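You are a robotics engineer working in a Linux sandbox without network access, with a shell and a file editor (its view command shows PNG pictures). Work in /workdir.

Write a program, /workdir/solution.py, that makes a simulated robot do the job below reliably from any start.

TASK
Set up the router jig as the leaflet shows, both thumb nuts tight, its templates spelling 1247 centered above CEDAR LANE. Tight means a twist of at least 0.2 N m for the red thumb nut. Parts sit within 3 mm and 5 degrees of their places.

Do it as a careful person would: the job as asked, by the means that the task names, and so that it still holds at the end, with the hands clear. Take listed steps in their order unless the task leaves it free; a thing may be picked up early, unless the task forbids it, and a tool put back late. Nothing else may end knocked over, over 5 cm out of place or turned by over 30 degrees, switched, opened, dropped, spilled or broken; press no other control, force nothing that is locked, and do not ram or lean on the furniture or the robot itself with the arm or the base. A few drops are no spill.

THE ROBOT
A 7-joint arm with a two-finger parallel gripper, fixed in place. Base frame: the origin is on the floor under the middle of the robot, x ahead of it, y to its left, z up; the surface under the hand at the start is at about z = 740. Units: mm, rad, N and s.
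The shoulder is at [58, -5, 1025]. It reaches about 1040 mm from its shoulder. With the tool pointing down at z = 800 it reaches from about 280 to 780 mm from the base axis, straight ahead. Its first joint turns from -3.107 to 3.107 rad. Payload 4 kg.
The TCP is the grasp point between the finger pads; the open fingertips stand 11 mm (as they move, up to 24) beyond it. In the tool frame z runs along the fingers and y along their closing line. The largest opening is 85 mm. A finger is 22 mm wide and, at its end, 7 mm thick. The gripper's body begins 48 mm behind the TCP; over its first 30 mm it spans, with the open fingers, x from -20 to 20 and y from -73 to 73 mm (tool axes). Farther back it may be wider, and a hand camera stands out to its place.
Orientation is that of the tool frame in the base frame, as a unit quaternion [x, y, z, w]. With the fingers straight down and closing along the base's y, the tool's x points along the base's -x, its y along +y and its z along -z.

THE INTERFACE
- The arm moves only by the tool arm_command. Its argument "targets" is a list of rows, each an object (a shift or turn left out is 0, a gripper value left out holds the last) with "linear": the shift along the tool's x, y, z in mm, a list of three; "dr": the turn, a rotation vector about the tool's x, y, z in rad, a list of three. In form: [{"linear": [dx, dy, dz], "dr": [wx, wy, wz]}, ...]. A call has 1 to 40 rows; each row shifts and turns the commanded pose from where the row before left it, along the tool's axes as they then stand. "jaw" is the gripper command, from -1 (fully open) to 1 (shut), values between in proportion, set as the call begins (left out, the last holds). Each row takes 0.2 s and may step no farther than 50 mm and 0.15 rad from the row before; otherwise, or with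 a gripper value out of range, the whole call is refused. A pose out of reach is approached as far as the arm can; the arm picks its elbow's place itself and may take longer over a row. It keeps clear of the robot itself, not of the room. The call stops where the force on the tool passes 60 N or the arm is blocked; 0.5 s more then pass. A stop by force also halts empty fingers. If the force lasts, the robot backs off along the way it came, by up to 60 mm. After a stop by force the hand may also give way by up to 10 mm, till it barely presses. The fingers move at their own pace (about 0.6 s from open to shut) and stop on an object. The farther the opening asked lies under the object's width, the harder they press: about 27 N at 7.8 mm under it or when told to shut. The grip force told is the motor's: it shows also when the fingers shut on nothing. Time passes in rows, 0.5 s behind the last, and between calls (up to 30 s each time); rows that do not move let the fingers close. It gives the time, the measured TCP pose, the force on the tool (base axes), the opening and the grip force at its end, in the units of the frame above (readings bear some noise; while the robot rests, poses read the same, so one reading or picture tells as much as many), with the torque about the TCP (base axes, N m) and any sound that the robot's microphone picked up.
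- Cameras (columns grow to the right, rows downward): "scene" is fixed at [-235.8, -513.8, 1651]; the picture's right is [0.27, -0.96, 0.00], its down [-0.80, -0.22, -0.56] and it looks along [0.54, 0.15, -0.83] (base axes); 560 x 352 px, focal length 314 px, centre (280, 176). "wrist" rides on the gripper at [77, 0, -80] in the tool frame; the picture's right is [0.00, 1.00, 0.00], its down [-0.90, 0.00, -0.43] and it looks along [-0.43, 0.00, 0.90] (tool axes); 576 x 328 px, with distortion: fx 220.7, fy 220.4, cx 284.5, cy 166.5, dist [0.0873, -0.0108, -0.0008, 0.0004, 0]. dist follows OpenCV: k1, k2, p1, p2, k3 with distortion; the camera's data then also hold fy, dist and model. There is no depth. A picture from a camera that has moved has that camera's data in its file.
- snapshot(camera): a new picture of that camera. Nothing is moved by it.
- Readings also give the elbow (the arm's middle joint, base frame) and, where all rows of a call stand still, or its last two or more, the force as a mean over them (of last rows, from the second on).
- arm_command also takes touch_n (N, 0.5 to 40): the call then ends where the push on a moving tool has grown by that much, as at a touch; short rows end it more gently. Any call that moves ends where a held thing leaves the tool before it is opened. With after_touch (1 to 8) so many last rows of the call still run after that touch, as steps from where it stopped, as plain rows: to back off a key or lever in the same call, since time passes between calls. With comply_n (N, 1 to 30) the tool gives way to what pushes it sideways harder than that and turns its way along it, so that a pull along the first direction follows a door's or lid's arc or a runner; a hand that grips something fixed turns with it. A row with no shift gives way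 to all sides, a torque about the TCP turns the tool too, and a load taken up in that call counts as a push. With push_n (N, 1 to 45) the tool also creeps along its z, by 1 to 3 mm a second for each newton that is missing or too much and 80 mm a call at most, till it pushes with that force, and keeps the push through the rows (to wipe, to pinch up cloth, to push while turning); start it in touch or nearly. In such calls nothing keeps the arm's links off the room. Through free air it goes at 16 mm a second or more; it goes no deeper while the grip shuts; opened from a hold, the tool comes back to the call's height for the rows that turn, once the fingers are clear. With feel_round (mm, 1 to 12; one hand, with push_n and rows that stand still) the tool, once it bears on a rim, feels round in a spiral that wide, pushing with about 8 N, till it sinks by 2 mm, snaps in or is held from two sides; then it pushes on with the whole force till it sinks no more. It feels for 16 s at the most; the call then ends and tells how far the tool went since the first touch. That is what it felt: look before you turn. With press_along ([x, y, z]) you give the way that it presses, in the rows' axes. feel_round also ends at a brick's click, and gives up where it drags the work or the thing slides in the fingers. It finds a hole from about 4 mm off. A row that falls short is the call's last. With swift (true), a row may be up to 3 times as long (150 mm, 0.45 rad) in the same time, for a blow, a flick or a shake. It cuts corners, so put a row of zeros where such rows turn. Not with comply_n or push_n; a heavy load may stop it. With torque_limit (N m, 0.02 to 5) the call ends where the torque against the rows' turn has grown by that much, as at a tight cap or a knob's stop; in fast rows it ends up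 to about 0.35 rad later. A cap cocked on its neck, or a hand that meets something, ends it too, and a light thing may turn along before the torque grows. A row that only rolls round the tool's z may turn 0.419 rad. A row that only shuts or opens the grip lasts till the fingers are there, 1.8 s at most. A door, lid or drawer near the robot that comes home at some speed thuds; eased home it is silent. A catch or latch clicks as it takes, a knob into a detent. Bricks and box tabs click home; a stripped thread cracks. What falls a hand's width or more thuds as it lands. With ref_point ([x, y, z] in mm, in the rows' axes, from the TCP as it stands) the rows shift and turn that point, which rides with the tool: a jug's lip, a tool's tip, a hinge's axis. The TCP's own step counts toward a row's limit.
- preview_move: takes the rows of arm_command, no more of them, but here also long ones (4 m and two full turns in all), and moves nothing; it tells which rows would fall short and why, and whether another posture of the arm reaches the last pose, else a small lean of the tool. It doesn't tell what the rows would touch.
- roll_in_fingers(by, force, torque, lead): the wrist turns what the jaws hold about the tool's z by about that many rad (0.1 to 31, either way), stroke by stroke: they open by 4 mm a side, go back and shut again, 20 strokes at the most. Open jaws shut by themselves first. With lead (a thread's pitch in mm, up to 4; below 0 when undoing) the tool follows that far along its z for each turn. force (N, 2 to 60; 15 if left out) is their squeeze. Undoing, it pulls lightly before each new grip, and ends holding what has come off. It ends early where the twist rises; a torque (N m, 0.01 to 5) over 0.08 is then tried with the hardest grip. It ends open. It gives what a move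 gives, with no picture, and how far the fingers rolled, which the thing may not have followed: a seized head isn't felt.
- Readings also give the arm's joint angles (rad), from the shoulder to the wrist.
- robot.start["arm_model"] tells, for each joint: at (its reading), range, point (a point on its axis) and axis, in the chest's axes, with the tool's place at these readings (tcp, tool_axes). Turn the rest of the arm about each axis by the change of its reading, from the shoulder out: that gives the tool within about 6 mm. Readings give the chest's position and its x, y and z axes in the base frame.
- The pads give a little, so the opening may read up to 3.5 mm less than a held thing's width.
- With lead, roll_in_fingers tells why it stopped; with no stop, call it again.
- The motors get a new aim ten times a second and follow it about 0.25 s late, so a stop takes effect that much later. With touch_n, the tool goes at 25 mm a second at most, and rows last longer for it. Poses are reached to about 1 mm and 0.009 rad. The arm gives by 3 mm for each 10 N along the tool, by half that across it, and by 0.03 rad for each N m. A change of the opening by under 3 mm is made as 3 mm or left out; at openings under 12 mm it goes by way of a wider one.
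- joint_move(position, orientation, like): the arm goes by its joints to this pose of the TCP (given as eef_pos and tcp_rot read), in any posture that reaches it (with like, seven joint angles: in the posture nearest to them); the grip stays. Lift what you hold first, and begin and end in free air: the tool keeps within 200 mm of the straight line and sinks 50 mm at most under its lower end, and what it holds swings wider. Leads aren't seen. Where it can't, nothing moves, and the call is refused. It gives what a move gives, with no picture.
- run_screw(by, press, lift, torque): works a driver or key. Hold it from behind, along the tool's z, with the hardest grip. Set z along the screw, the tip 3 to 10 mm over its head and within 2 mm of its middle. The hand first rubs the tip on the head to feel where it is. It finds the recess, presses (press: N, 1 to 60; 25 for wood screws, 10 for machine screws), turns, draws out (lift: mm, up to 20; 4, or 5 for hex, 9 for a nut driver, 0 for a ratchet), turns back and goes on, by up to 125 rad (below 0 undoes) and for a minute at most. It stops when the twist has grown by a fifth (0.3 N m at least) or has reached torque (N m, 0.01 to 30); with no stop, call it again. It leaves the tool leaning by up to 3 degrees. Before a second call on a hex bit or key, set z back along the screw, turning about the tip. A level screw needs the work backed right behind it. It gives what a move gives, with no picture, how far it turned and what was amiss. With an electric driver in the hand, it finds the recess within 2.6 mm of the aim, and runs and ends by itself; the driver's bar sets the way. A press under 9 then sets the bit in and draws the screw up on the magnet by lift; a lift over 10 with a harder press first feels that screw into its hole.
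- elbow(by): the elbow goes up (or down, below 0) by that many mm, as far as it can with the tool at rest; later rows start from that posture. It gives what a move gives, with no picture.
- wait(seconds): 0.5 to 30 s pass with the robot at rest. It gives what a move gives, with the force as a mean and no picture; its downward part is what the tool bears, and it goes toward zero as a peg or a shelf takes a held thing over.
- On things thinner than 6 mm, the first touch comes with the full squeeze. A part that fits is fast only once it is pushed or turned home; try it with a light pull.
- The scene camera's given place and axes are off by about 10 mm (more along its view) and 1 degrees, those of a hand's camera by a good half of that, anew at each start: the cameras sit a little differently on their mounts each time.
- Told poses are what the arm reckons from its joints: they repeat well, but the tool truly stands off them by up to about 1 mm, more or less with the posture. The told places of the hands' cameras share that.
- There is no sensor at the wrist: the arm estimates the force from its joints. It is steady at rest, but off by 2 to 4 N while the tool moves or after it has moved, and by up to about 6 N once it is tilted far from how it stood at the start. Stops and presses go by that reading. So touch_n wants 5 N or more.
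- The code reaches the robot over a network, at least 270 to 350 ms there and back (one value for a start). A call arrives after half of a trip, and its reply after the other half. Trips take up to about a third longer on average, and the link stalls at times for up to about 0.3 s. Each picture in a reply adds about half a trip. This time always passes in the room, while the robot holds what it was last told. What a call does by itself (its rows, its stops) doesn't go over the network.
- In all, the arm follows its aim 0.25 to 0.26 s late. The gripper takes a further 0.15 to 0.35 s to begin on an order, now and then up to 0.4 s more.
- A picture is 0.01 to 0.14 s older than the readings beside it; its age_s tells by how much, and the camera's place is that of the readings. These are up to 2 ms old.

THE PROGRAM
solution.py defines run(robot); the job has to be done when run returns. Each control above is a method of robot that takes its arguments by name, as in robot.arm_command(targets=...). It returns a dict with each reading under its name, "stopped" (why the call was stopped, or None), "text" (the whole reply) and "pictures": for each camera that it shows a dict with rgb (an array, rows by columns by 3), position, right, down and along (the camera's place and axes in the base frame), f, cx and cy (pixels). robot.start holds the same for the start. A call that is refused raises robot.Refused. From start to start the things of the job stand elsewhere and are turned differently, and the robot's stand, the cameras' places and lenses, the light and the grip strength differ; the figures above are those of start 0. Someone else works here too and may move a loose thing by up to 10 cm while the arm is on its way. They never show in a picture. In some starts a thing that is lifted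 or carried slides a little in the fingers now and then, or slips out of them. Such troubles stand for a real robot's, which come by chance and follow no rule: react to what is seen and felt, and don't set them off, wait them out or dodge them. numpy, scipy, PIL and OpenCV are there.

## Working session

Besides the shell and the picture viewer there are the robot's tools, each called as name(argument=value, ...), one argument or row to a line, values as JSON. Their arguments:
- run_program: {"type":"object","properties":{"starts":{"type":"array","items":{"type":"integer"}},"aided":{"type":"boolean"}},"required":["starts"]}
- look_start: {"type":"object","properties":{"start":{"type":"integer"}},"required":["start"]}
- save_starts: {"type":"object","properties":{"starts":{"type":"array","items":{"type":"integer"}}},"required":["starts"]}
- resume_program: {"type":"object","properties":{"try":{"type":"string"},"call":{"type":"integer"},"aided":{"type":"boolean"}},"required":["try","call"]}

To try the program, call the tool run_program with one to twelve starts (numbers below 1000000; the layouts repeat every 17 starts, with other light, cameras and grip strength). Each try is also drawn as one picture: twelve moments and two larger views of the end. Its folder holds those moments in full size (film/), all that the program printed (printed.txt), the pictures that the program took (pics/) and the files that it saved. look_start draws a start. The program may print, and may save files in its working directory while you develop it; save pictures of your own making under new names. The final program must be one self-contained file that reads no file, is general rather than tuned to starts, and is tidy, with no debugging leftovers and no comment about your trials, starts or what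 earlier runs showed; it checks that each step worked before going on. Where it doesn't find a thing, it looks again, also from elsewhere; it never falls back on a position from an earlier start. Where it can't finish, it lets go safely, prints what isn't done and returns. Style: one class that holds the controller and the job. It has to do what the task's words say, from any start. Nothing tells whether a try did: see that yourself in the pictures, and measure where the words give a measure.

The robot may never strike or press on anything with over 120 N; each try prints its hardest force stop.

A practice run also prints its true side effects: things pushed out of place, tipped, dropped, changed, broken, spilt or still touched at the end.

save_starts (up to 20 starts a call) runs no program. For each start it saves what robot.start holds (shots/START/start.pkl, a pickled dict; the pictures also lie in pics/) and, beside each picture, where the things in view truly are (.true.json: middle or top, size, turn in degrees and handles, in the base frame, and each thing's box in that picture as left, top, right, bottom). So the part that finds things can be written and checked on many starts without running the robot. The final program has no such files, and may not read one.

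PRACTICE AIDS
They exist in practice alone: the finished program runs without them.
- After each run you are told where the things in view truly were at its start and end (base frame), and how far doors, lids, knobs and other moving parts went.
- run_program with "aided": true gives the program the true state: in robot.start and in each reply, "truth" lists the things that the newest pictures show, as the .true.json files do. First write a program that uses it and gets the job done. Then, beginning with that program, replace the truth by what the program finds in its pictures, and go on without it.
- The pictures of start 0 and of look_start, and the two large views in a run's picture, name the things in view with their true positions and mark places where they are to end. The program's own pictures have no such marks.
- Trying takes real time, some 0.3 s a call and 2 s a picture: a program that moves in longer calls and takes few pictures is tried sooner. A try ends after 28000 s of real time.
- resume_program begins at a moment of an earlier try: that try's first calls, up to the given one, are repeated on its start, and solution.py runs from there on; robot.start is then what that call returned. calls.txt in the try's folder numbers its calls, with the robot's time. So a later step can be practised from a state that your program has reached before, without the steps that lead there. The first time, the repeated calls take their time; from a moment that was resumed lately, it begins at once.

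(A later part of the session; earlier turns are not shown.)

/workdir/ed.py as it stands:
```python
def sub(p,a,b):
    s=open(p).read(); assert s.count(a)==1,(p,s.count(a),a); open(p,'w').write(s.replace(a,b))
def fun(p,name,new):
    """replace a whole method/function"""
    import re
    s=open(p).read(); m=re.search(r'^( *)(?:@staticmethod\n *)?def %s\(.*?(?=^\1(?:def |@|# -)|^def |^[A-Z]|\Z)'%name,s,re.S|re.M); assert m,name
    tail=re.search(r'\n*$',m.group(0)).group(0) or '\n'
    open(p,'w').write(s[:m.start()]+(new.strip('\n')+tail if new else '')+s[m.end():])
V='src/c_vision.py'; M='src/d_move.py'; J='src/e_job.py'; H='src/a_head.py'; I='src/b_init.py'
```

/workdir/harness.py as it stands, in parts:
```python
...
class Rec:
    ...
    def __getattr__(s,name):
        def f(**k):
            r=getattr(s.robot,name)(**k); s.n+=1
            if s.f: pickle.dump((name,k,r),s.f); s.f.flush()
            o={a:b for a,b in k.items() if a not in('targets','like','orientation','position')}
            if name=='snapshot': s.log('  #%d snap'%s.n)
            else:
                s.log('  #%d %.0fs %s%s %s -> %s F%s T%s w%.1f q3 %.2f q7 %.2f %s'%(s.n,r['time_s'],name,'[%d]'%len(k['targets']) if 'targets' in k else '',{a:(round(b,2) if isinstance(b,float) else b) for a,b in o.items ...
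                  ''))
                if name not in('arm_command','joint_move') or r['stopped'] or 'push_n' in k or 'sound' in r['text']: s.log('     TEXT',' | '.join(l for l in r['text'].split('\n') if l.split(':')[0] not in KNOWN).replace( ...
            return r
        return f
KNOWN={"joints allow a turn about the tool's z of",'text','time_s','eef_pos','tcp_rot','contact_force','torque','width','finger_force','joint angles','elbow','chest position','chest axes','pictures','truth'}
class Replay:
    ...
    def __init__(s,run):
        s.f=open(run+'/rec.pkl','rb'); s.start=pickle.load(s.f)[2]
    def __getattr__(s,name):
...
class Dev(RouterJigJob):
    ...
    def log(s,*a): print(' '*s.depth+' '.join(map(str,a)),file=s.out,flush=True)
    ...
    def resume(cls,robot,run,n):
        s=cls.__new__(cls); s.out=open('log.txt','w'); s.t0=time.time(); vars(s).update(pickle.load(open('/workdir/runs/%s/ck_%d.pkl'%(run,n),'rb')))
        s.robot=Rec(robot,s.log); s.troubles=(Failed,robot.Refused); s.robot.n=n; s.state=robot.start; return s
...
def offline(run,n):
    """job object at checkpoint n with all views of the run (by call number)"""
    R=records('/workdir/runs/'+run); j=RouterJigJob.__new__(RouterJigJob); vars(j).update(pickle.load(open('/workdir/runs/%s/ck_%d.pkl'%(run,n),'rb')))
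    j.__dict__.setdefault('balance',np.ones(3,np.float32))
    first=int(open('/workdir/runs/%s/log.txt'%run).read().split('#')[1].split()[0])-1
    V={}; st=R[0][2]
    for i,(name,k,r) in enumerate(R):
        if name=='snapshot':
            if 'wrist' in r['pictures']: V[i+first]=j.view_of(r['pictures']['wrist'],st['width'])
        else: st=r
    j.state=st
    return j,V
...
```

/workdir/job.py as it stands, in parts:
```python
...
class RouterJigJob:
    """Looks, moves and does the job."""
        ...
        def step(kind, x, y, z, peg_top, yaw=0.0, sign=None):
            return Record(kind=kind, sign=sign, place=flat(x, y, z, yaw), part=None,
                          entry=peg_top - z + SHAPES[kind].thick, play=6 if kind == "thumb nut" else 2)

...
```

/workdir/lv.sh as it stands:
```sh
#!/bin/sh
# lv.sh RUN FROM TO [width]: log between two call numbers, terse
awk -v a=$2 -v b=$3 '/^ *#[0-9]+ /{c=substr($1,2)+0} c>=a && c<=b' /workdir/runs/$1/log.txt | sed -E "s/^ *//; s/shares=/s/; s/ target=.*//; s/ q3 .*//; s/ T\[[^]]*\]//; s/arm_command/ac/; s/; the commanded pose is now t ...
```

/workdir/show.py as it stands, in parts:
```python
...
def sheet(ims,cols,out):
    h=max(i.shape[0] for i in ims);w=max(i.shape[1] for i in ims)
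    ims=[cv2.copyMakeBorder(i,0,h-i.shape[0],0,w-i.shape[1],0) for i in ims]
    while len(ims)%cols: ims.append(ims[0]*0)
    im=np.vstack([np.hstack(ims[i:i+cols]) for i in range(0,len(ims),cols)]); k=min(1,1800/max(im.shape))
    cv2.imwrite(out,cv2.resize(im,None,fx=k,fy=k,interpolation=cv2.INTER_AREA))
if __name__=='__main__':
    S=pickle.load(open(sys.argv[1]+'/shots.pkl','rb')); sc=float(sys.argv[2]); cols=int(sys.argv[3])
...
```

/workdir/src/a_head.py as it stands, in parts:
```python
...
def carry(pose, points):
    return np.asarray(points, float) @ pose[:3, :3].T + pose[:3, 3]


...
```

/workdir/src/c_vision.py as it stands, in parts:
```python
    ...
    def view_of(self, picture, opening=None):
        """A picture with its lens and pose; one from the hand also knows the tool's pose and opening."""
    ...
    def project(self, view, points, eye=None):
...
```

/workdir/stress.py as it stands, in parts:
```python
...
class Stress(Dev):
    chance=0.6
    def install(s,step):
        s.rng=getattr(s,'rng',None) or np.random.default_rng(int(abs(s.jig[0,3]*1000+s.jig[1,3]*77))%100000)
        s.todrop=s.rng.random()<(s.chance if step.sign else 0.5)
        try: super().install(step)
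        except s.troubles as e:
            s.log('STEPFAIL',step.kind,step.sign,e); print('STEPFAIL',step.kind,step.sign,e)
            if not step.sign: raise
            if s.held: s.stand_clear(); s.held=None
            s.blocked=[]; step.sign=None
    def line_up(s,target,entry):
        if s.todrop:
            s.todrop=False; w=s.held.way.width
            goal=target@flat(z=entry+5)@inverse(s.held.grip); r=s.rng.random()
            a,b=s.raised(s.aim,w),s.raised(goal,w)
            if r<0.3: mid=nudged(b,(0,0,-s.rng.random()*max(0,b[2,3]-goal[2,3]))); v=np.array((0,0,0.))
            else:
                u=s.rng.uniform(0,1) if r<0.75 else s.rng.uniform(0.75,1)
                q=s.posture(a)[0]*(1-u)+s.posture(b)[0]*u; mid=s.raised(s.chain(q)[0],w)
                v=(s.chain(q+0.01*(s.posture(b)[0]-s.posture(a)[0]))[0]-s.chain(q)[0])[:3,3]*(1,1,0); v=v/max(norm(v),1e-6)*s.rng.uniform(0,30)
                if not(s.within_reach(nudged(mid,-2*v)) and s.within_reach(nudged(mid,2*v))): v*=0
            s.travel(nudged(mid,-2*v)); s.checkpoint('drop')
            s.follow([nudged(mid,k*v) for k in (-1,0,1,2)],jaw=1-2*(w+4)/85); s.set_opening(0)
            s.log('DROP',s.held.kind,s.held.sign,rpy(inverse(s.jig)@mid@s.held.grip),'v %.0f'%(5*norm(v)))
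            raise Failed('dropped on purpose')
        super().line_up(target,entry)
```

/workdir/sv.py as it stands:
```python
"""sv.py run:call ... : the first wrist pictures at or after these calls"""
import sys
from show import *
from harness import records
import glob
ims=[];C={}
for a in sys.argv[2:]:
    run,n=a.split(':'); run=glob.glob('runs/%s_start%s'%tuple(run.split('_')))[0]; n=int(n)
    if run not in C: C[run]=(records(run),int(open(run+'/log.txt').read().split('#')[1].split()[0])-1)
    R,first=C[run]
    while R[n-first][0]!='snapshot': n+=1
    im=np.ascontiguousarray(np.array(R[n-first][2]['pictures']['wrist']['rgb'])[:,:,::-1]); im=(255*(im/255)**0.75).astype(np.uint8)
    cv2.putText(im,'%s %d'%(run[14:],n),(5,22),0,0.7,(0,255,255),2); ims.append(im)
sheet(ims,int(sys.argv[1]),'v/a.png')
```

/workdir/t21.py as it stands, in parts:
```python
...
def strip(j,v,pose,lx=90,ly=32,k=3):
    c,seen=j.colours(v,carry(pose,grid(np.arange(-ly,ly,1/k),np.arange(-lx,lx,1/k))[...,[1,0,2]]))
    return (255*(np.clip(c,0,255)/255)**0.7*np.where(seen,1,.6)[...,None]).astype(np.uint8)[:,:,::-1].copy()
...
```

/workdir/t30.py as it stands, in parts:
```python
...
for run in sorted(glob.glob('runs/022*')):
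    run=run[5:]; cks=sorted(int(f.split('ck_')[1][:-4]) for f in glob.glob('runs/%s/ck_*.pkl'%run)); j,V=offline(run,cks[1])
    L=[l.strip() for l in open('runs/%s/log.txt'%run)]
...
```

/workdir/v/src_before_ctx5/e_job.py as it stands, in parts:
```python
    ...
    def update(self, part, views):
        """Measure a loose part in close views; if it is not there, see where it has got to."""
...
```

```bash
cd /workdir; python - <<'E'
from ed import *
sub('stress.py',"""        s.todrop=s.rng.random()<(s.chance if step.sign else 0.5)
""","""        if step.kind in s.skip: return
        s.todrop=s.rng.random()<(s.chance if step.sign else s.other)
""")
sub('stress.py',"    chance=0.6\n","    chance=0.75; other=0; skip=('thumb nut',)\n")
sub('stress.py',"if r<0.3: mid","if r<0.2: mid")
E
python -c "import stress"
```

```text
(no output)
```

run_program(
  starts=[359,361,362,364,368,369,370,371],
)

```text
start 359: the program ran to its end; ended at 1576 s after 789 calls; force stops 0; side effects: none; picture: runs/025_start359/film.png
truly, at the start (base frame, mm): router jig bed middle [397.0, -428.0, 775.0], turned -135.0 degrees; narrow pin rail middle [365.0, -125.0, 763.0], turned 44.0 degrees; wide pin rail middle [273.0, -281.0, 764.0], turned -138.0 degrees; narrow pin rail middle [307.0, -319.0, 764.0], turned -138.0 degrees; clamp bar middle [692.0, -221.0, 753.0], turned 135.0 degrees; clamp bar middle [159.0, -782.0, 753.0], turned -162.0 degrees; number one template middle [582.0, -111.0, 753.0], turned -135.0 degrees; number two template middle [108.0, -562.0, 753.0], turned -131.0 degrees; number four template middle [482.0, -96.0, 753.0], turned -135.0 degrees; number seven template middle [77.0, -687.0, 753.0], turned 60.0 degrees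; letter c template middle [7.0, -554.0, 753.0], turned -131.0 degrees; letter e template middle [594.0, 20.0, 752.0], turned -90.0 degrees; letter d template middle [142.0, -631.0, 753.0], turned 129.0 degrees; letter a template middle [598.0, -212.0, 753.0], turned -135.0 degrees; letter r template middle [46.0, -509.0, 753.0], turned -131.0 degrees; letter l template middle [524.0, -53.0, 753.0], turned -135.0 degrees
truly, at the end (base frame, mm): router jig bed middle [397.0, -428.0, 775.0], turned -135.0 degrees; narrow pin rail middle [354.0, -386.0, 787.0], turned 45.0 degrees; wide pin rail middle [397.0, -427.0, 787.0], turned -135.0 degrees; narrow pin rail middle [438.0, -470.0, 787.0], turned -135.0 degrees; clamp bar middle [541.0, -283.0, 794.0], turned 45.0 degrees; clamp bar middle [252.0, -573.0, 794.0], turned -135.0 degrees; number one template middle [461.0, -416.0, 794.0], turned -135.0 degrees; number two template middle [436.0, -442.0, 794.0], turned -135.0 degrees; number four template middle [411.0, -467.0, 794.0], turned -136.0 degrees; number seven template middle [385.0, -493.0, 794.0], turned -136.0 degrees; letter c template middle [484.0, -286.0, 794.0], turned -135.0 degrees; letter e template middle [458.0, -311.0, 794.0], turned -135.0 degrees; letter d template middle [433.0, -337.0, 794.0], turned -135.0 degrees; letter a template middle [407.0, -362.0, 794.0], turned -135.0 degrees; letter r template middle [234.0, -411.0, 751.0], turned -144.0 degrees; letter l template middle [331.0, -439.0, 794.0], turned -135.0 degrees
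STEPFAIL letter R it is nowhere to be seen
The jig is set up: 1247 above CEDAR LANE, both nuts tight.

start 361: the program ran to its end; ended at 1603 s after 771 calls; force stops 0; side effects: none; picture: runs/025_start361/film.png
truly, at the start (base frame, mm): router jig bed middle [483.0, 78.0, 775.0], turned -90.0 degrees; narrow pin rail middle [258.0, 64.0, 764.0], turned -91.0 degrees; wide pin rail middle [309.0, 64.0, 764.0], turned -91.0 degrees; narrow pin rail middle [360.0, 63.0, 764.0], turned -91.0 degrees; clamp bar middle [550.0, 499.0, 753.0], turned 172.0 degrees; clamp bar middle [546.0, -277.0, 753.0], turned -180.0 degrees; number one template middle [390.0, 433.0, 753.0], turned -90.0 degrees; number two template middle [358.0, -208.0, 753.0], turned 171.0 degrees; number four template middle [308.0, 373.0, 753.0], turned -90.0 degrees; number seven template middle [390.0, -337.0, 753.0], turned -90.0 degrees; letter c template middle [287.0, -258.0, 753.0], turned -116.0 degrees; letter e template middle [260.0, 490.0, 753.0], turned -75.0 degrees; letter d template middle [471.0, -286.0, 753.0], turned -74.0 degrees; letter a template middle [520.0, 342.0, 753.0], turned -100.0 degrees; letter r template middle [462.0, -210.0, 753.0], turned 33.0 degrees; letter l template middle [308.0, 433.0, 753.0], turned -90.0 degrees
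truly, at the end (base frame, mm): router jig bed middle [483.0, 78.0, 775.0], turned -90.0 degrees; narrow pin rail middle [423.0, 79.0, 787.0], turned -90.0 degrees; wide pin rail middle [483.0, 78.0, 787.0], turned -90.0 degrees; narrow pin rail middle [543.0, 78.0, 787.0], turned -90.0 degrees; clamp bar middle [483.0, 284.0, 794.0], turned 90.0 degrees; clamp bar middle [483.0, -126.0, 794.0], turned -90.0 degrees; number one template middle [521.0, 132.0, 794.0], turned -90.0 degrees; number two template middle [521.0, 96.0, 794.0], turned -90.0 degrees; number four template middle [521.0, 60.0, 794.0], turned -90.0 degrees; number seven template middle [521.0, 24.0, 794.0], turned -90.0 degrees; letter c template middle [444.0, 240.0, 794.0], turned -90.0 degrees; letter e template middle [444.0, 205.0, 794.0], turned -90.0 degrees; letter d template middle [445.0, 168.0, 794.0], turned -91.0 degrees; letter a template middle [444.0, 133.0, 794.0], turned -90.0 degrees; letter r template middle [445.0, 97.0, 794.0], turned -92.0 degrees; letter l template middle [444.0, 24.0, 794.0], turned -90.0 degrees
The jig is set up: 1247 above CEDAR LANE, both nuts tight.

start 362: the program ran to its end; ended at 2056 s after 1074 calls; force stops 0; side effects: none; picture: runs/025_start362/film.png
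truly, at the start (base frame, mm): router jig bed middle [361.0, -392.0, 775.0], turned -135.0 degrees; narrow pin rail middle [194.0, -239.0, 764.0], turned -134.0 degrees; wide pin rail middle [231.0, -275.0, 764.0], turned -134.0 degrees; narrow pin rail middle [268.0, -310.0, 764.0], turned -134.0 degrees; clamp bar middle [657.0, -186.0, 753.0], turned 135.0 degrees; clamp bar middle [132.0, -753.0, 753.0], turned 44.0 degrees; number one template middle [547.0, -76.0, 753.0], turned -135.0 degrees; number two template middle [190.0, -653.0, 753.0], turned 7.0 degrees; number four template middle [446.0, -60.0, 753.0], turned -135.0 degrees; number seven template middle [28.0, -672.0, 753.0], turned -28.0 degrees; letter c template middle [-13.0, -520.0, 753.0], turned -135.0 degrees; letter e template middle [530.0, 43.0, 753.0], turned 93.0 degrees; letter d template middle [146.0, -594.0, 753.0], turned -135.0 degrees; letter a template middle [552.0, -174.0, 753.0], turned -74.0 degrees; letter r template middle [29.0, -477.0, 753.0], turned -135.0 degrees; letter l template middle [468.0, 0.0, 753.0], turned 42.0 degrees
truly, at the end (base frame, mm): router jig bed middle [361.0, -393.0, 775.0], turned -135.0 degrees; narrow pin rail middle [319.0, -350.0, 787.0], turned -135.0 degrees; wide pin rail middle [361.0, -393.0, 787.0], turned -135.0 degrees; narrow pin rail middle [403.0, -435.0, 787.0], turned -135.0 degrees; clamp bar middle [506.0, -248.0, 794.0], turned 45.0 degrees; clamp bar middle [216.0, -537.0, 794.0], turned 45.0 degrees; number one template middle [426.0, -382.0, 794.0], turned -135.0 degrees; number two template middle [388.0, -548.0, 745.0], turned -62.0 degrees; number four template middle [375.0, -433.0, 794.0], turned -136.0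 degrees; number seven template middle [350.0, -458.0, 794.0], turned -134.0 degrees; letter c template middle [449.0, -251.0, 794.0], turned -135.0 degrees; letter e template middle [423.0, -277.0, 794.0], turned -135.0 degrees; letter d template middle [398.0, -302.0, 794.0], turned -135.0 degrees; letter a template middle [372.0, -327.0, 794.0], turned -135.0 degrees; letter r template middle [347.0, -353.0, 794.0], turned -135.0 degrees; letter l template middle [296.0, -404.0, 794.0], turned -135.0 degrees
STEPFAIL digit 2 the fingers met something
The jig is set up: 1247 above CEDAR LANE, both nuts tight.

start 364: the program ran to its end; ended at 1785 s after 840 calls; force stops 0; side effects: none; picture: runs/025_start364/film.png
truly, at the start (base frame, mm): router jig bed middle [397.0, -428.0, 775.0], turned -135.0 degrees; narrow pin rail middle [235.0, -247.0, 764.0], turned -137.0 degrees; wide pin rail middle [269.0, -285.0, 764.0], turned -137.0 degrees; narrow pin rail middle [304.0, -323.0, 764.0], turned -137.0 degrees; clamp bar middle [731.0, -240.0, 752.0], turned -172.0 degrees; clamp bar middle [194.0, -713.0, 753.0], turned 139.0 degrees; number one template middle [592.0, -87.0, 753.0], turned -90.0 degrees; number two template middle [116.0, -565.0, 753.0], turned -131.0 degrees; number four template middle [482.0, -96.0, 753.0], turned -135.0 degrees; number seven template middle [40.0, -686.0, 753.0], turned 139.0 degrees; letter c template middle [15.0, -556.0, 753.0], turned -131.0 degrees; letter e template middle [612.0, 4.0, 751.0], turned 170.0 degrees; letter d template middle [179.0, -620.0, 753.0], turned -131.0 degrees; letter a template middle [598.0, -212.0, 753.0], turned -135.0 degrees; letter r template middle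 [55.0, -511.0, 753.0], turned -131.0 degrees; letter l template middle [524.0, -53.0, 753.0], turned -135.0 degrees
truly, at the end (base frame, mm): router jig bed middle [397.0, -428.0, 775.0], turned -135.0 degrees; narrow pin rail middle [354.0, -385.0, 787.0], turned -135.0 degrees; wide pin rail middle [397.0, -428.0, 787.0], turned -135.0 degrees; narrow pin rail middle [439.0, -470.0, 787.0], turned -135.0 degrees; clamp bar middle [542.0, -282.0, 794.0], turned -135.0 degrees; clamp bar middle [252.0, -573.0, 794.0], turned -135.0 degrees; number one template middle [462.0, -416.0, 794.0], turned -135.0 degrees; number two template middle [437.0, -442.0, 794.0], turned -135.0 degrees; number four template middle [410.0, -467.0, 794.0], turned -135.0 degrees; number seven template middle [385.0, -493.0, 794.0], turned -135.0 degrees; letter c template middle [484.0, -285.0, 794.0], turned -135.0 degrees; letter e template middle [458.0, -311.0, 794.0], turned -135.0 degrees; letter d template middle [433.0, -336.0, 794.0], turned -135.0 degrees; letter a template middle [408.0, -362.0, 794.0], turned -136.0 degrees; letter r template middle [382.0, -387.0, 794.0], turned -135.0 degrees; letter l template middle [331.0, -439.0, 794.0], turned -135.0 degrees
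STEPFAIL letter E it is nowhere to be seen
The jig is set up: 1247 above CEDAR LANE, both nuts tight.

start 368: the program ran to its end; ended at 1829 s after 848 calls; force stops 0; side effects: none; picture: runs/025_start368/film.png
truly, at the start (base frame, mm): router jig bed middle [483.0, 78.0, 775.0], turned -90.0 degrees; narrow pin rail middle [248.0, 78.0, 764.0], turned -90.0 degrees; wide pin rail middle [299.0, 78.0, 764.0], turned -90.0 degrees; narrow pin rail middle [350.0, 78.0, 764.0], turned -90.0 degrees; clamp bar middle [578.0, 414.0, 751.0], turned -7.0 degrees; clamp bar middle [554.0, -283.0, 753.0], turned -179.0 degrees; number one template middle [390.0, 433.0, 753.0], turned -90.0 degrees; number two template middle [352.0, -219.0, 753.0], turned 167.0 degrees; number four template middle [281.0, 369.0, 753.0], turned 55.0 degrees; number seven template middle [398.0, -344.0, 753.0], turned -89.0 degrees; letter c template middle [316.0, -285.0, 753.0], turned -89.0 degrees; letter e template middle [274.0, 527.0, 753.0], turned -163.0 degrees; letter d template middle [480.0, -223.0, 753.0], turned -89.0 degrees; letter a template middle [518.0, 523.0, 753.0], turned 177.0 degrees; letter r template middle [285.0, -222.0, 753.0], turned 176.0 degrees; letter l template middle [308.0, 433.0, 753.0], turned -90.0 degrees
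truly, at the end (base frame, mm): router jig bed middle [483.0, 78.0, 775.0], turned -90.0 degrees; narrow pin rail middle [423.0, 78.0, 787.0], turned -90.0 degrees; wide pin rail middle [483.0, 79.0, 787.0], turned -90.0 degrees; narrow pin rail middle [543.0, 78.0, 787.0], turned -90.0 degrees; clamp bar middle [484.0, 283.0, 794.0], turned -90.0 degrees; clamp bar middle [483.0, -128.0, 794.0], turned -90.0 degrees; number one template middle [521.0, 132.0, 794.0], turned -90.0 degrees; number two template middle [521.0, 97.0, 794.0], turned -90.0 degrees; number four template middle [522.0, 60.0, 794.0], turned -90.0 degrees; number seven template middle [521.0, 24.0, 794.0], turned -90.0 degrees; letter c template middle [445.0, 240.0, 794.0], turned -90.0 degrees; letter e template middle [445.0, 205.0, 794.0], turned -90.0 degrees; letter d template middle [445.0, 169.0, 794.0], turned -90.0 degrees; letter a template middle [445.0, 132.0, 794.0], turned -90.0 degrees; letter r template middle [445.0, 96.0, 794.0], turned -90.0 degrees; letter l template middle [445.0, 24.0, 794.0], turned -90.0 degrees
STEPFAIL letter N it is nowhere to be seen
The jig is set up: 1247 above CEDAR LANE, both nuts tight.

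start 369: the program ran to its end; ended at 2034 s after 912 calls; force stops 0; side effects: none; picture: runs/025_start369/film.png
truly, at the start (base frame, mm): router jig bed middle [483.0, -22.0, 775.0], turned -90.0 degrees; narrow pin rail middle [258.0, -36.0, 764.0], turned -90.0 degrees; wide pin rail middle [308.0, -36.0, 764.0], turned -90.0 degrees; narrow pin rail middle [360.0, -36.0, 764.0], turned -90.0 degrees; clamp bar middle [560.0, 357.0, 753.0], turned -159.0 degrees; clamp bar middle [546.0, -377.0, 753.0], turned -180.0 degrees; number one template middle [390.0, 333.0, 753.0], turned -90.0 degrees; number two template middle [390.0, -317.0, 753.0], turned -90.0 degrees; number four template middle [304.0, 249.0, 753.0], turned -144.0 degrees; number seven template middle [390.0, -437.0, 753.0], turned -90.0 degrees; letter c template middle [308.0, -377.0, 753.0], turned -90.0 degrees; letter e template middle [308.0, 393.0, 753.0], turned -90.0 degrees; letter d template middle [473.0, -317.0, 753.0], turned -90.0 degrees; letter a template middle [473.0, 273.0, 753.0], turned -90.0 degrees; letter r template middle [291.0, -322.0, 753.0], turned 111.0 degrees; letter l template middle [308.0, 333.0, 753.0], turned -90.0 degrees
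truly, at the end (base frame, mm): router jig bed middle [483.0, -22.0, 775.0], turned -90.0 degrees; narrow pin rail middle [424.0, -21.0, 787.0], turned -90.0 degrees; wide pin rail middle [483.0, -21.0, 787.0], turned -90.0 degrees; narrow pin rail middle [543.0, -21.0, 787.0], turned -90.0 degrees; clamp bar middle [483.0, 183.0, 794.0], turned 90.0 degrees; clamp bar middle [484.0, -227.0, 794.0], turned -90.0 degrees; number one template middle [521.0, 33.0, 794.0], turned -89.0 degrees; number two template middle [521.0, -4.0, 794.0], turned -90.0 degrees; number four template middle [521.0, -40.0, 794.0], turned -90.0 degrees; number seven template middle [521.0, -75.0, 794.0], turned -90.0 degrees; letter c template middle [415.0, -274.0, 750.0], turned 90.0 degrees; letter e template middle [445.0, 105.0, 794.0], turned -90.0 degrees; letter d template middle [445.0, 68.0, 794.0], turned -90.0 degrees; letter a template middle [445.0, 33.0, 794.0], turned -90.0 degrees; letter r template middle [445.0, -4.0, 794.0], turned -90.0 degrees; letter l template middle [445.0, -75.0, 794.0], turned -90.0 degrees
STEPFAIL letter C it is nowhere to be seen
The jig is set up: 1247 above CEDAR LANE, both nuts tight.

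start 370: the program ran to its end; ended at 1910 s after 904 calls; force stops 0; side effects: none; picture: runs/025_start370/film.png
truly, at the start (base frame, mm): router jig bed middle [432.0, -322.0, 775.0], turned -135.0 degrees; narrow pin rail middle [261.0, -168.0, 764.0], turned -133.0 degrees; wide pin rail middle [298.0, -203.0, 764.0], turned -133.0 degrees; narrow pin rail middle [335.0, -238.0, 764.0], turned -133.0 degrees; clamp bar middle [799.0, -35.0, 752.0], turned 109.0 degrees; clamp bar middle [225.0, -617.0, 753.0], turned 135.0 degrees; number one template middle [617.0, -5.0, 753.0], turned -135.0 degrees; number two template middle [158.0, -465.0, 753.0], turned -135.0 degrees; number four template middle [499.0, 0.0, 753.0], turned -83.0 degrees; number seven template middle [78.0, -558.0, 753.0], turned 101.0 degrees; letter c template middle [98.0, -431.0, 753.0], turned -54.0 degrees; letter e template middle [602.0, 95.0, 753.0], turned -135.0 degrees; letter d template middle [179.0, -554.0, 753.0], turned 141.0 degrees; letter a template middle [652.0, -151.0, 753.0], turned -60.0 degrees; letter r template middle [64.0, -362.0, 750.0], turned -25.0 degrees; letter l template middle [559.0, 53.0, 753.0], turned -135.0 degrees
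truly, at the end (base frame, mm): router jig bed middle [432.0, -322.0, 775.0], turned -135.0 degrees; narrow pin rail middle [390.0, -279.0, 787.0], turned -135.0 degrees; wide pin rail middle [432.0, -322.0, 787.0], turned -135.0 degrees; narrow pin rail middle [474.0, -364.0, 787.0], turned -135.0 degrees; clamp bar middle [577.0, -177.0, 794.0], turned -135.0 degrees; clamp bar middle [288.0, -467.0, 794.0], turned -135.0 degrees; number one template middle [498.0, -311.0, 794.0], turned -135.0 degrees; number two template middle [472.0, -336.0, 794.0], turned -134.0 degrees; number four template middle [447.0, -362.0, 794.0], turned -135.0 degrees; number seven template middle [138.0, -493.0, 760.0], turned -48.0 degrees; letter c template middle [519.0, -180.0, 794.0], turned -135.0 degrees; letter e template middle [494.0, -206.0, 794.0], turned -135.0 degrees; letter d template middle [468.0, -231.0, 794.0], turned -135.0 degrees; letter a template middle [443.0, -257.0, 794.0], turned -135.0 degrees; letter r template middle [418.0, -282.0, 794.0], turned -134.0 degrees; letter l template middle [367.0, -333.0, 794.0], turned -136.0 degrees
STEPFAIL digit 7 it is nowhere to be seen
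STEPFAIL letter A it is nowhere to be seen
The jig is set up: 1247 above CEDAR LANE, both nuts tight.

start 371: the program ran to its end; ended at 1795 s after 888 calls; force stops 0; side effects: none; picture: runs/025_start371/film.png
truly, at the start (base frame, mm): router jig bed middle [467.0, -357.0, 775.0], turned -135.0 degrees; narrow pin rail middle [312.0, -179.0, 764.0], turned -134.0 degrees; wide pin rail middle [349.0, -215.0, 764.0], turned -134.0 degrees; narrow pin rail middle [385.0, -250.0, 764.0], turned -134.0 degrees; clamp bar middle [763.0, -151.0, 753.0], turned 135.0 degrees; clamp bar middle [222.0, -713.0, 753.0], turned -67.0 degrees; number one template middle [653.0, -40.0, 753.0], turned -135.0 degrees; number two template middle [193.0, -500.0, 753.0], turned -135.0 degrees; number four template middle [552.0, -25.0, 753.0], turned -135.0 degrees; number seven template middle [108.0, -585.0, 753.0], turned -135.0 degrees; letter c template middle [93.0, -484.0, 753.0], turned -135.0 degrees; letter e template middle [625.0, 86.0, 753.0], turned -129.0 degrees; letter d template middle [233.0, -564.0, 753.0], turned 89.0 degrees; letter a template middle [669.0, -142.0, 753.0], turned -135.0 degrees; letter r template middle [135.0, -442.0, 753.0], turned -135.0 degrees; letter l template middle [595.0, 18.0, 753.0], turned -135.0 degrees
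truly, at the end (base frame, mm): router jig bed middle [467.0, -357.0, 775.0], turned -135.0 degrees; narrow pin rail middle [425.0, -314.0, 787.0], turned -135.0 degrees; wide pin rail middle [468.0, -357.0, 787.0], turned -135.0 degrees; narrow pin rail middle [510.0, -400.0, 787.0], turned -135.0 degrees; clamp bar middle [613.0, -212.0, 794.0], turned 45.0 degrees; clamp bar middle [323.0, -502.0, 794.0], turned 45.0 degrees; number one template middle [533.0, -346.0, 794.0], turned -135.0 degrees; number two template middle [256.0, -516.0, 753.0], turned 38.0 degrees; number four template middle [481.0, -397.0, 794.0], turned -135.0 degrees; number seven template middle [456.0, -422.0, 794.0], turned -135.0 degrees; letter c template middle [556.0, -216.0, 794.0], turned -136.0 degrees; letter e template middle [530.0, -241.0, 794.0], turned -135.0 degrees; letter d template middle [504.0, -266.0, 794.0], turned -135.0 degrees; letter a template middle [377.0, -393.0, 794.0], turned -135.0 degrees; letter r template middle [453.0, -317.0, 794.0], turned -135.0 degrees; letter l template middle [403.0, -368.0, 794.0], turned -135.0 degrees
STEPFAIL digit 2 it is nowhere to be seen
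The jig is set up: 1247 above CEDAR LANE, both nuts tight.
```

```bash
cd /workdir; cat > t39.py <<'E'
import re,glob,sys
tot=0
for f in sorted(glob.glob('runs/%s_*/log.txt'%sys.argv[1])):
    L=[l.strip() for l in open(f)]; out=[];n=0;cur=None
    for s in L:
        m=re.match(r'#(\d+)',s)
        if m: n=int(m[1])
        if s.startswith('DROP'):
            m=re.search(r'DROP (.*) \((\S+) (\S+) (\S+) .*v (\d+)',s); cur=dict(n=n,txt='%s at %.0f,%.0f v%s'%(m[1],float(m[2]),float(m[3]),m[5]),picks=0,search=0,fail='',loc=None);tot+=1
        if cur:
            if s.startswith('> pick'): cur['picks']+=1
            if s.startswith('STEPFAIL'): cur['fail']='FAIL'
            if s.startswith('< find') and not cur['loc']: cur['loc']=re.sub(r'.* (\S+) y\S+ (t\d+).*',r'z\1 \2',s)
            if s.startswith('CHECKPOINT') and ('install' in s or 'check_all' in s):
                if cur['fail'] or n-cur['n']>48: out.append('   #%d %s: %s picks %d calls %d %s'%(cur['n'],cur['txt'],cur['loc'],cur['picks'],n-cur['n'],cur['fail']))
                cur=None
    print(f[5:-8]); print('\n'.join(out))
print(tot,'drops')
E
python t39.py 025
```

```text
025_start359
   #495 letter R at 106,-64 v1: None picks 0 calls 121 FAIL
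025_start361
   #368 letter C at 99,-16 v4: z800.28 t24 picks 2 calls 56 
   #511 letter A at -90,-14 v119: z802.73 t22 picks 3 calls 80 
025_start362
   #243 digit 2 at 82,75 v74: z751.09 t0 picks 19 calls 344 FAIL
   #967 letter N at -464,-81 v112: z757.73 t4 picks 1 calls 50 
025_start364
   #504 letter R at 32,-45 v131: z799.06 t25 picks 2 calls 53 
   #600 letter A at 239,1 v78: z763.64 t12 picks 2 calls 58 
   #715 letter E at 207,-50 v126: None picks 0 calls 116 FAIL
025_start368
   #677 letter N at -218,-3 v2: None picks 0 calls 119 FAIL
025_start369
   #311 digit 7 at 348,-40 v38: z765.15 t7 picks 2 calls 65 
   #390 letter C at 213,-53 v112: None picks 0 calls 119 FAIL
   #524 letter E at -333,-106 v142: z761.57 t0 picks 2 calls 60 
   #599 letter D at -80,-32 v135: z798.44 t22 picks 2 calls 62 
025_start370
   #199 digit 1 at -134,24 v31: z800.34 t29 picks 2 calls 52 
   #318 digit 7 at 319,-19 v37: None picks 0 calls 121 FAIL
   #627 letter R at -0,-41 v45: z805.16 t9 picks 2 calls 54 
025_start371
   #222 digit 2 at 194,-22 v120: None picks 0 calls 121 FAIL
   #499 letter D at -34,-16 v32: z796.28 t26 picks 2 calls 72 
   #588 letter A at 89,-19 v56: z802.58 t23 picks 2 calls 56 
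84 drops
```

```bash
cd /workdir; grep -n -E "STEPFAIL|DROP" runs/025_start370/log.txt | cut -c1-110 | tail -8; cat > sc.py <<'E'
"""sc.py cols zoom size run:call:x,y,z ... : crops round a point in the jig's frame, from the first wrist picture at or after the call"""
import sys,glob,re
from show import *
from harness import *
ims=[];C={}
for a in sys.argv[4:]:
    run,n,p=a.split(':'); run=glob.glob('runs/%s_start%s'%tuple(run.split('_')))[0][5:]; n=int(n)
    if run not in C:
        ck=max(int(re.findall(r'ck_(\d+)',f)[0]) for f in glob.glob('runs/%s/ck_*'%run)); C[run]=offline(run,ck)
    j,V=C[run]; n=min(k for k in V if k>=n); v=V[n]; px=j.project(v,carry(j.jig,[float(x) for x in p.split(',')]))
    im=(255*(np.clip(v.image[:,:,::-1],0,255)/255)**0.75).astype(np.uint8); s=int(sys.argv[3]); z=float(sys.argv[2])
    im=cv2.resize(cv2.getRectSubPix(im,(s,s),tuple(map(float,px))),None,fx=z,fy=z,interpolation=cv2.INTER_CUBIC)
    cv2.putText(im,'%s %d'%(run[9:],n),(5,22),0,0.7,(0,255,255),2); ims.append(im)
sheet(ims,int(sys.argv[1]),'v/a.png')
E
python sc.py 6 2 150 025_359:496:106,-100,-20 025_359:499:106,-100,-20 025_362:244:82,120,-20 025_362:248:82,120,-20 025_364:716:230,-50,-10 025_364:719:230,-50,-10 025_368:678:-230,-3,-10 025_368:681:-230,-3,-10 025_369:391:240,-60,-10 025_369:394:240,-60,-10 025_370:319:319,-19,-20 025_370:322:319,-19,-20 025_371:223:230,-22,-10 025_371:226:230,-22,-10
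```

```text
959:  DROP letter C (56.62 -22.36 57.11 yaw 33.45 pitch -0.02 roll -0.00) v 61
1068:  DROP letter E (-126.00 -38.50 37.53 yaw 0.00 pitch 0.00 roll -0.00) v 0
1125:  DROP letter D (-5.35 -0.08 57.25 yaw -18.58 pitch -0.00 roll 0.01) v 76
1272:  DROP letter A (-54.00 -38.50 36.37 yaw -0.00 pitch 0.00 roll 0.00) v 0
1331:  DROP letter R (-0.22 -41.45 57.29 yaw -11.25 pitch 0.93 roll 0.02) v 45
1486:  DROP letter L (54.00 -38.50 39.48 yaw 0.00 pitch 0.00 roll 0.00) v 0
1734:STEPFAIL letter A it is nowhere to be seen
1830:  DROP letter E (236.14 -59.22 57.14 yaw 0.02 pitch 0.02 roll -0.01) v 127bash:  7924 Killed                     python sc.py 6 2 150 025_359:496:106,-100,-20 025_359:499:106,-100,-20 025_362:244:82,120,-20 025_362:248:82,120,-20 025_364:716:230,-50,-10 025_364:719:230,-50,-10 025_368:678:-230,-3,-10 025_368:681:-230,-3,-10 025_369:391:240,-60,-10 025_369:394:240,-60,-10 025_370:319:319,-19,-20 025_370:322:319,-19,-20 025_371:223:230,-22,-10 025_371:226:230,-22,-10
```

View /workdir/v/a.png

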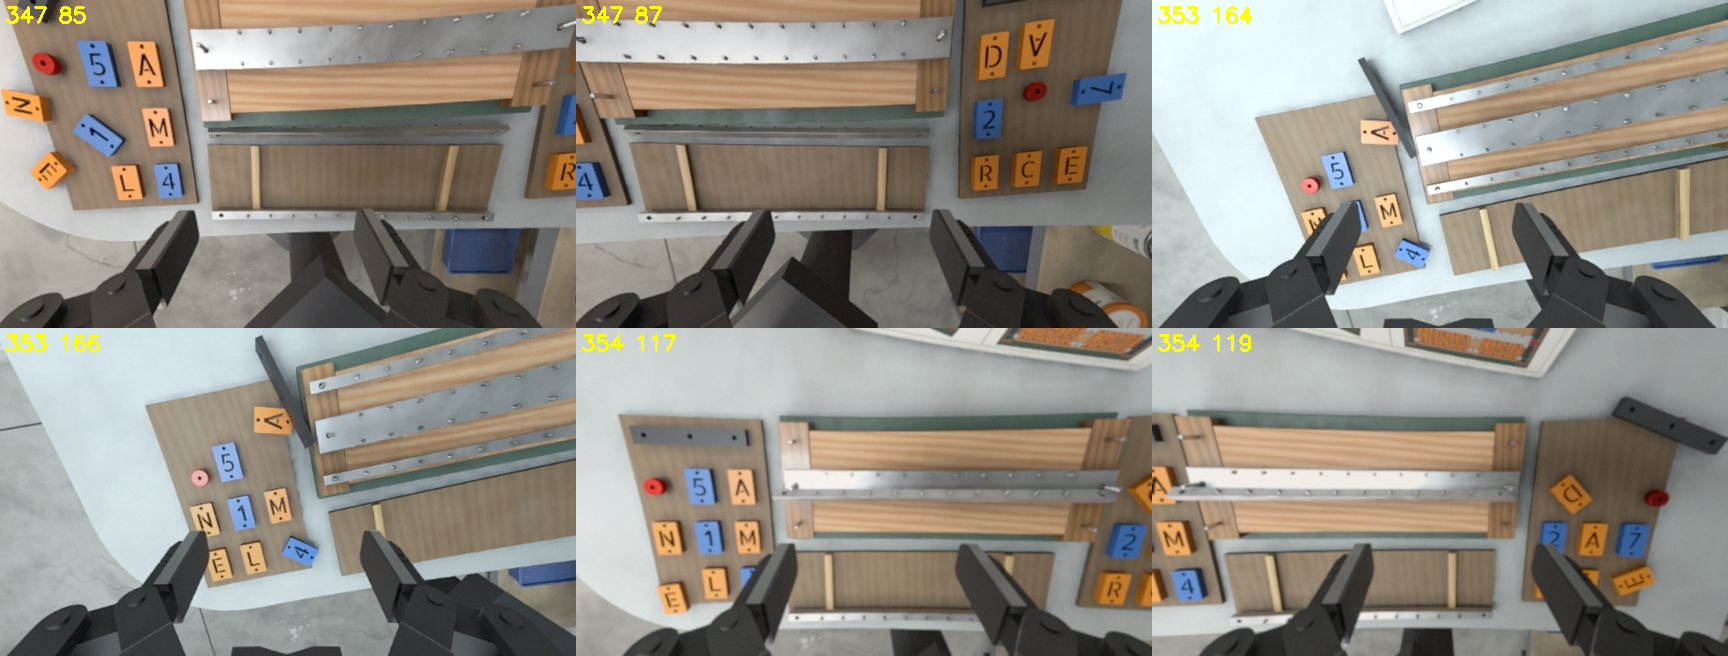

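```bash
cd /workdir; mkdir -p cases; cat > cases.py <<'E'
"""small files with the job's state and the pictures after a drop"""
import sys,glob,re
from harness import *
def stream(run):
    f=open('runs/'+run+'/rec.pkl','rb')
    while True:
        try: yield pickle.load(f)
        except EOFError: return
def make(run,n,upto=125):
    run=glob.glob('runs/%s_start%s'%tuple(run.split('_')))[0][5:]
    first=int(open('runs/%s/log.txt'%run).read().split('#')[1].split()[0])-1
    ck=max(k for k in (int(re.findall(r'ck_(\d+)',f)[0]) for f in glob.glob('runs/%s/ck_*'%run)) if k<=n)
    P={}
    for i,(name,k,r) in enumerate(stream(run)):
        if name=='snapshot':
            if n<=i+first<=n+upto and 'wrist' in r['pictures']:
                p=dict(r['pictures']['wrist']); p['rgb']=np.asarray(p['rgb'],np.uint8); P[i+first]=(p,st['width'])
        else:
            st=r
            if i+first<=n: st0={k:v for k,v in r.items() if k!='pictures'}
    pickle.dump((pickle.load(open('runs/%s/ck_%d.pkl'%(run,ck),'rb')),st0,P),open('cases/%s_%d.pkl'%(run[9:],n),'wb'))
def load(name,upto=1000):
    d,st,P=pickle.load(open('cases/%s.pkl'%name,'rb')); j=RouterJigJob.__new__(RouterJigJob); vars(j).update(d); j.state=st
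    return j,{k:j.view_of(*p) for k,p in list(P.items())[:upto]}
def crop(j,v,p,s=150,z=2,tag=''):
    px=j.project(v,carry(j.jig,p)); im=(255*(np.clip(v.image[:,:,::-1],0,255)/255)**0.75).astype(np.uint8)
    im=cv2.resize(cv2.getRectSubPix(im,(s,s),tuple(map(float,px))),None,fx=z,fy=z,interpolation=cv2.INTER_CUBIC)
    cv2.putText(im,tag,(5,22),0,0.7,(0,255,255),2); return im
if __name__=='__main__':
    for a in sys.argv[1:]: r,n=a.split(':'); make(r,int(n))
E
python cases.py 025_359:495 025_362:243 025_364:715 025_368:677 025_369:390 025_370:318 025_371:222 024_340:124 024_342:220 024_347:82 024_348:215 024_351:58 024_353:162 024_354:114; ls cases; cat > t40.py <<'E'
from cases import *
from show import sheet
ims=[]
for name,p in (('359_495',(106,-100,-20)),('362_243',(82,120,-20)),('364_715',(230,-50,-10)),('368_677',(-230,-3,-10)),('369_390',(240,-60,-10)),('370_318',(319,-19,-20)),('371_222',(230,-22,-10))):
    j,V=load(name,2)
    for k,v in V.items(): ims.append(crop(j,v,p,tag='%s %d'%(name,k)))
sheet(ims,6,'v/a.png')
E
python t40.py; sed -n '1590,1640p' runs/025_start370/log.txt | grep -E "note|find|locate" | cut -c1-250; grep -m1 "< note" runs/025_start370/log.txt | cut -c1-600
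```

```text
340_124.pkl
342_220.pkl
347_82.pkl
348_215.pkl
351_58.pkl
353_162.pkl
354_114.pkl
359_495.pkl
362_243.pkl
364_715.pkl
368_677.pkl
369_390.pkl
370_318.pkl
371_222.pkl
  < note   N(-416,-93,-19,t0) 5(-357,-12,-17,t0) th(-399,-15,-23,t0) M(-296,-91,-16,t0) th(406,-20,-19,t0) E(415,-176,-21,t0)
  > note 
  < note   N(-416,-93,-19,t0) 5(-357,-12,-17,t0) th(-399,-15,-23,t0) M(-296,-91,-16,t0) th(406,-20,-19,t0) E(415,-176,-21,t0)
  > note 
  < note   N(-416,-93,-19,t0) 5(-357,-12,-17,t0) th(-399,-15,-23,t0) M(-296,-91,-16,t0) th(406,-20,-19,t0) E(415,-176,-21,t0)
  > note 
  < note   N(-416,-93,-19,t0) 5(-357,-12,-17,t0) th(-399,-15,-23,t0) M(-296,-91,-16,t0) th(406,-20,-19,t0) E(415,-176,-21,t0)
  > note 
  < note   N(-416,-93,-19,t0) 5(-357,-12,-17,t0) th(-399,-15,-23,t0) M(-296,-91,-16,t0) th(406,-20,-19,t0) E(415,-176,-21,t0)
  > note 
  < note   E(414,-175,-19,t0) N(-416,-93,-19,t0) 5(-357,-12,-17,t0) th(-399,-15,-23,t0) M(-296,-91,-16,t0) th(406,-20,-19,t0)
  > note 
  < note   E(414,-175,-19,t0) N(-416,-93,-19,t0) 5(-357,-12,-17,t0) th(-399,-15,-23,t0) M(-296,-91,-16,t0) th(406,-20,-19,t0)
  > note 
  < note   E(414,-175,-19,t0) N(-416,-93,-19,t0) 5(-357,-12,-17,t0) th(-399,-15,-23,t0) M(-296,-91,-16,t0) th(406,-20,-19,t0)
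  > note 
  < note   E(416,-176,-17,t0) th(400,-15,-18,t0) N(-416,-93,-19,t0) 5(-357,-12,-17,t0) th(-399,-15,-23,t0) M(-296,-91,-16,t0)
  > note 
  < note   N(-415,-93,-20,t0) th(-400,-20,-18,t0) E(416,-176,-17,t0) th(400,-15,-18,t0) 5(-357,-12,-17,t0) M(-296,-91,-16,t0)
  > note 
  < note   5(-355,-10,-19,t0) N(-415,-93,-20,t0) M(-295,-93,-19,t0) th(-402,-20,-18,t0) E(416,-176,-17,t0) th(400,-15,-18,t0)
  > note 
  < note   M(-295,-93,-18,t0) 5(-355,-10,-19,t0) N(-415,-93,-20,t0) th(-402,-20,-18,t0) E(416,-176,-17,t0) th(400,-15,-18,t0)
  > note 
  < note   M(-295,-93,-18,t0) 5(-355,-10,-19,t0) N(-415,-93,-20,t0) th(-402,-20,-18,t0) E(416,-176,-17,t0) th(400,-15,-18,t0)
 < note   na(9,-127,-12,t0) na(12,-229,-11,t0) wi(11,-178,-11,t0) cl(355,65,-21,t0) cl(-463,58,-23,t5) L(-355,-175,-20,t0) 7(417,-83,-20,t0) D(343,-15,-20,t0) A(355,-93,-18,t3) A(-276,35,-20,t0) 2(295,-93,-19,t0) N(-415,-93,-20,t0) 1(-355,-93,-20,t0) C(313,-159,-20,t0) 5(-355,-10,-18,t0) 4(-275,-179,-19,t0) E(415,-176,-22,t0) E(-415,-175,-20,t0) th(401,-19,-17,t13) R(289,-233,-23,t13) M(-295,-93,-19,t0) th(-400,-23,-19,t0)
```

View /workdir/v/a.png

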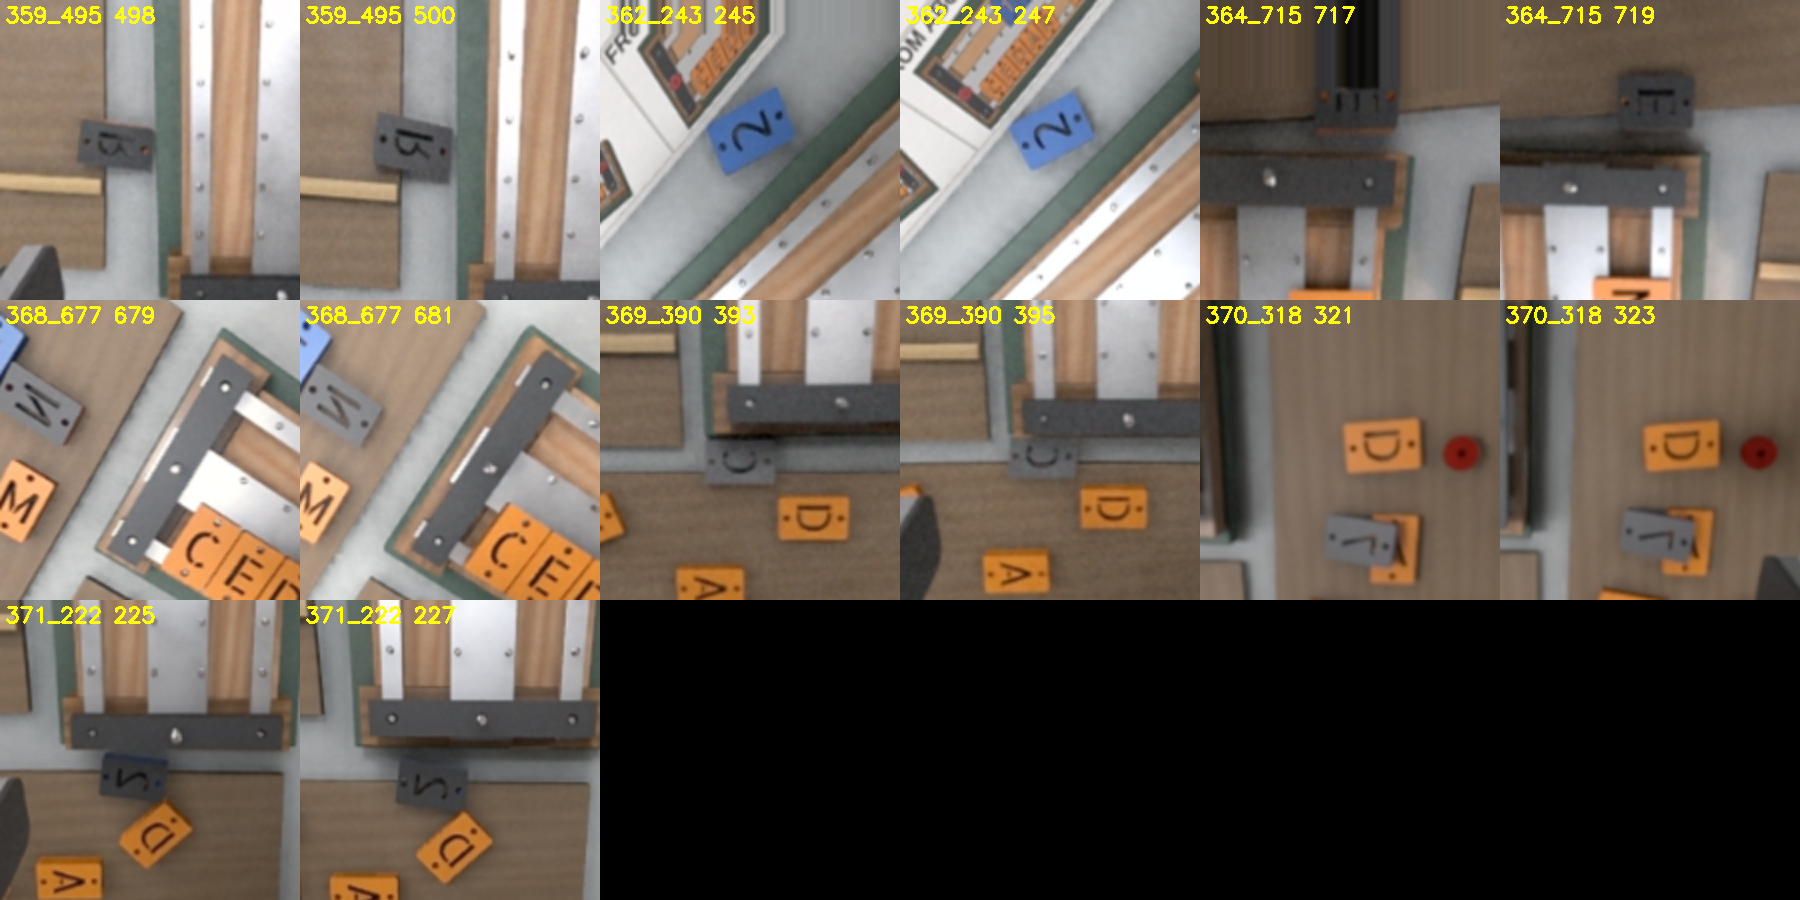

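```bash
cd /workdir; ./lv.sh 025_start362 243 420 150 | grep -E "^(< (locate|plan)|FAILED)|touch_n|jaw: 1" | head -24 | cut -c1-130; python - <<'E'
import json,glob
d=json.load(open(glob.glob('shots/5/pics/*scene*.true.json')[0] if glob.glob('shots/5/pics/*scene*.true.json') else glob.glob('shots/*/pics/*scene*.true.json')[0]))
for t in (d if isinstance(d,list) else d.get('things',d)):
    if 'leaf' in str(t) or 'bed' in str(t) or 'rack' in str(t) or 'mat' in str(t.get('name','')): print(t)
E
python sv.py 2 025_362:250 025_362:255
```

```text
#243 530s ac[1] {jaw: 1.0} -> [372.1, -477.4, 849.5] F[-0.8, 1.6, -0.1] w0.0
FAILED in insert : dropped on purpose
< locate   (91.35 129.05 -27.66 yaw 72.84 pitch -0.01 roll -0.02)
< plan  <hold=(-21.21 -1.77 17.11 y-3.48 t142.52) opening=63 depth=3.54 cost=64.59> 
#262 568s ac[7] {touch_n: 6.0} -> [370.9, -521.7, 783.3] F[1.4, 1.6, 3.5] w63.2
FAILED in pick : the fingers met something
< locate   (91.32 128.75 -28.17 yaw 72.96 pitch -0.01 roll -0.02)
< plan  <hold=(-21.21 -1.77 17.11 y-3.48 t142.52) opening=63 depth=3.54 cost=71.11> 
#280 601s ac[7] {touch_n: 6.0} -> [370.3, -522.7, 783.1] F[0.0, 1.7, 3.5] w63.6
FAILED in pick : the fingers met something
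< locate   (91.25 128.87 -28.25 yaw 72.91 pitch -0.01 roll -0.02)
< plan  <hold=(-21.21 -1.77 17.11 y-3.48 t142.52) opening=63 depth=3.54 cost=76.37> 
#298 635s ac[7] {touch_n: 6.0} -> [370.7, -522.0, 783.3] F[-0.2, 0.9, 3.8] w63.2
FAILED in pick : the fingers met something
< locate   (91.16 128.92 -28.24 yaw 72.89 pitch -0.01 roll -0.02)
< plan  <hold=(-21.21 -1.77 17.11 y-3.48 t142.52) opening=63 depth=3.54 cost=81.34> 
#316 668s ac[7] {touch_n: 6.0} -> [369.7, -521.4, 783.0] F[0.8, 1.7, 4.8] w63.6
FAILED in pick : the fingers met something
< locate   (91.12 128.75 -28.01 yaw 73.02 pitch -0.01 roll -0.02)
< plan  <hold=(-21.21 -1.77 17.11 y-3.48 t142.52) opening=63 depth=3.54 cost=85.63> 
#334 701s ac[7] {touch_n: 6.0} -> [370.0, -524.3, 783.3] F[1.5, 0.8, 1.8] w63.2
FAILED in pick : the fingers met something
< locate   (91.36 128.85 -28.43 yaw 72.86 pitch -0.01 roll -0.02)
< plan  <hold=(-21.21 -1.77 17.11 y-3.48 t142.52) opening=63 depth=3.54 cost=91.91> 
{'name': 'router jig bed', 'centre': [361.0, -393.0, 775.0], 'size': [460.0, 190.0, 71.0], 'yaw': -135.0, 'tilt': 0, 'foot_top_z': [740.0, 811.0], 'box': [190, 106, 364, 221]}
```

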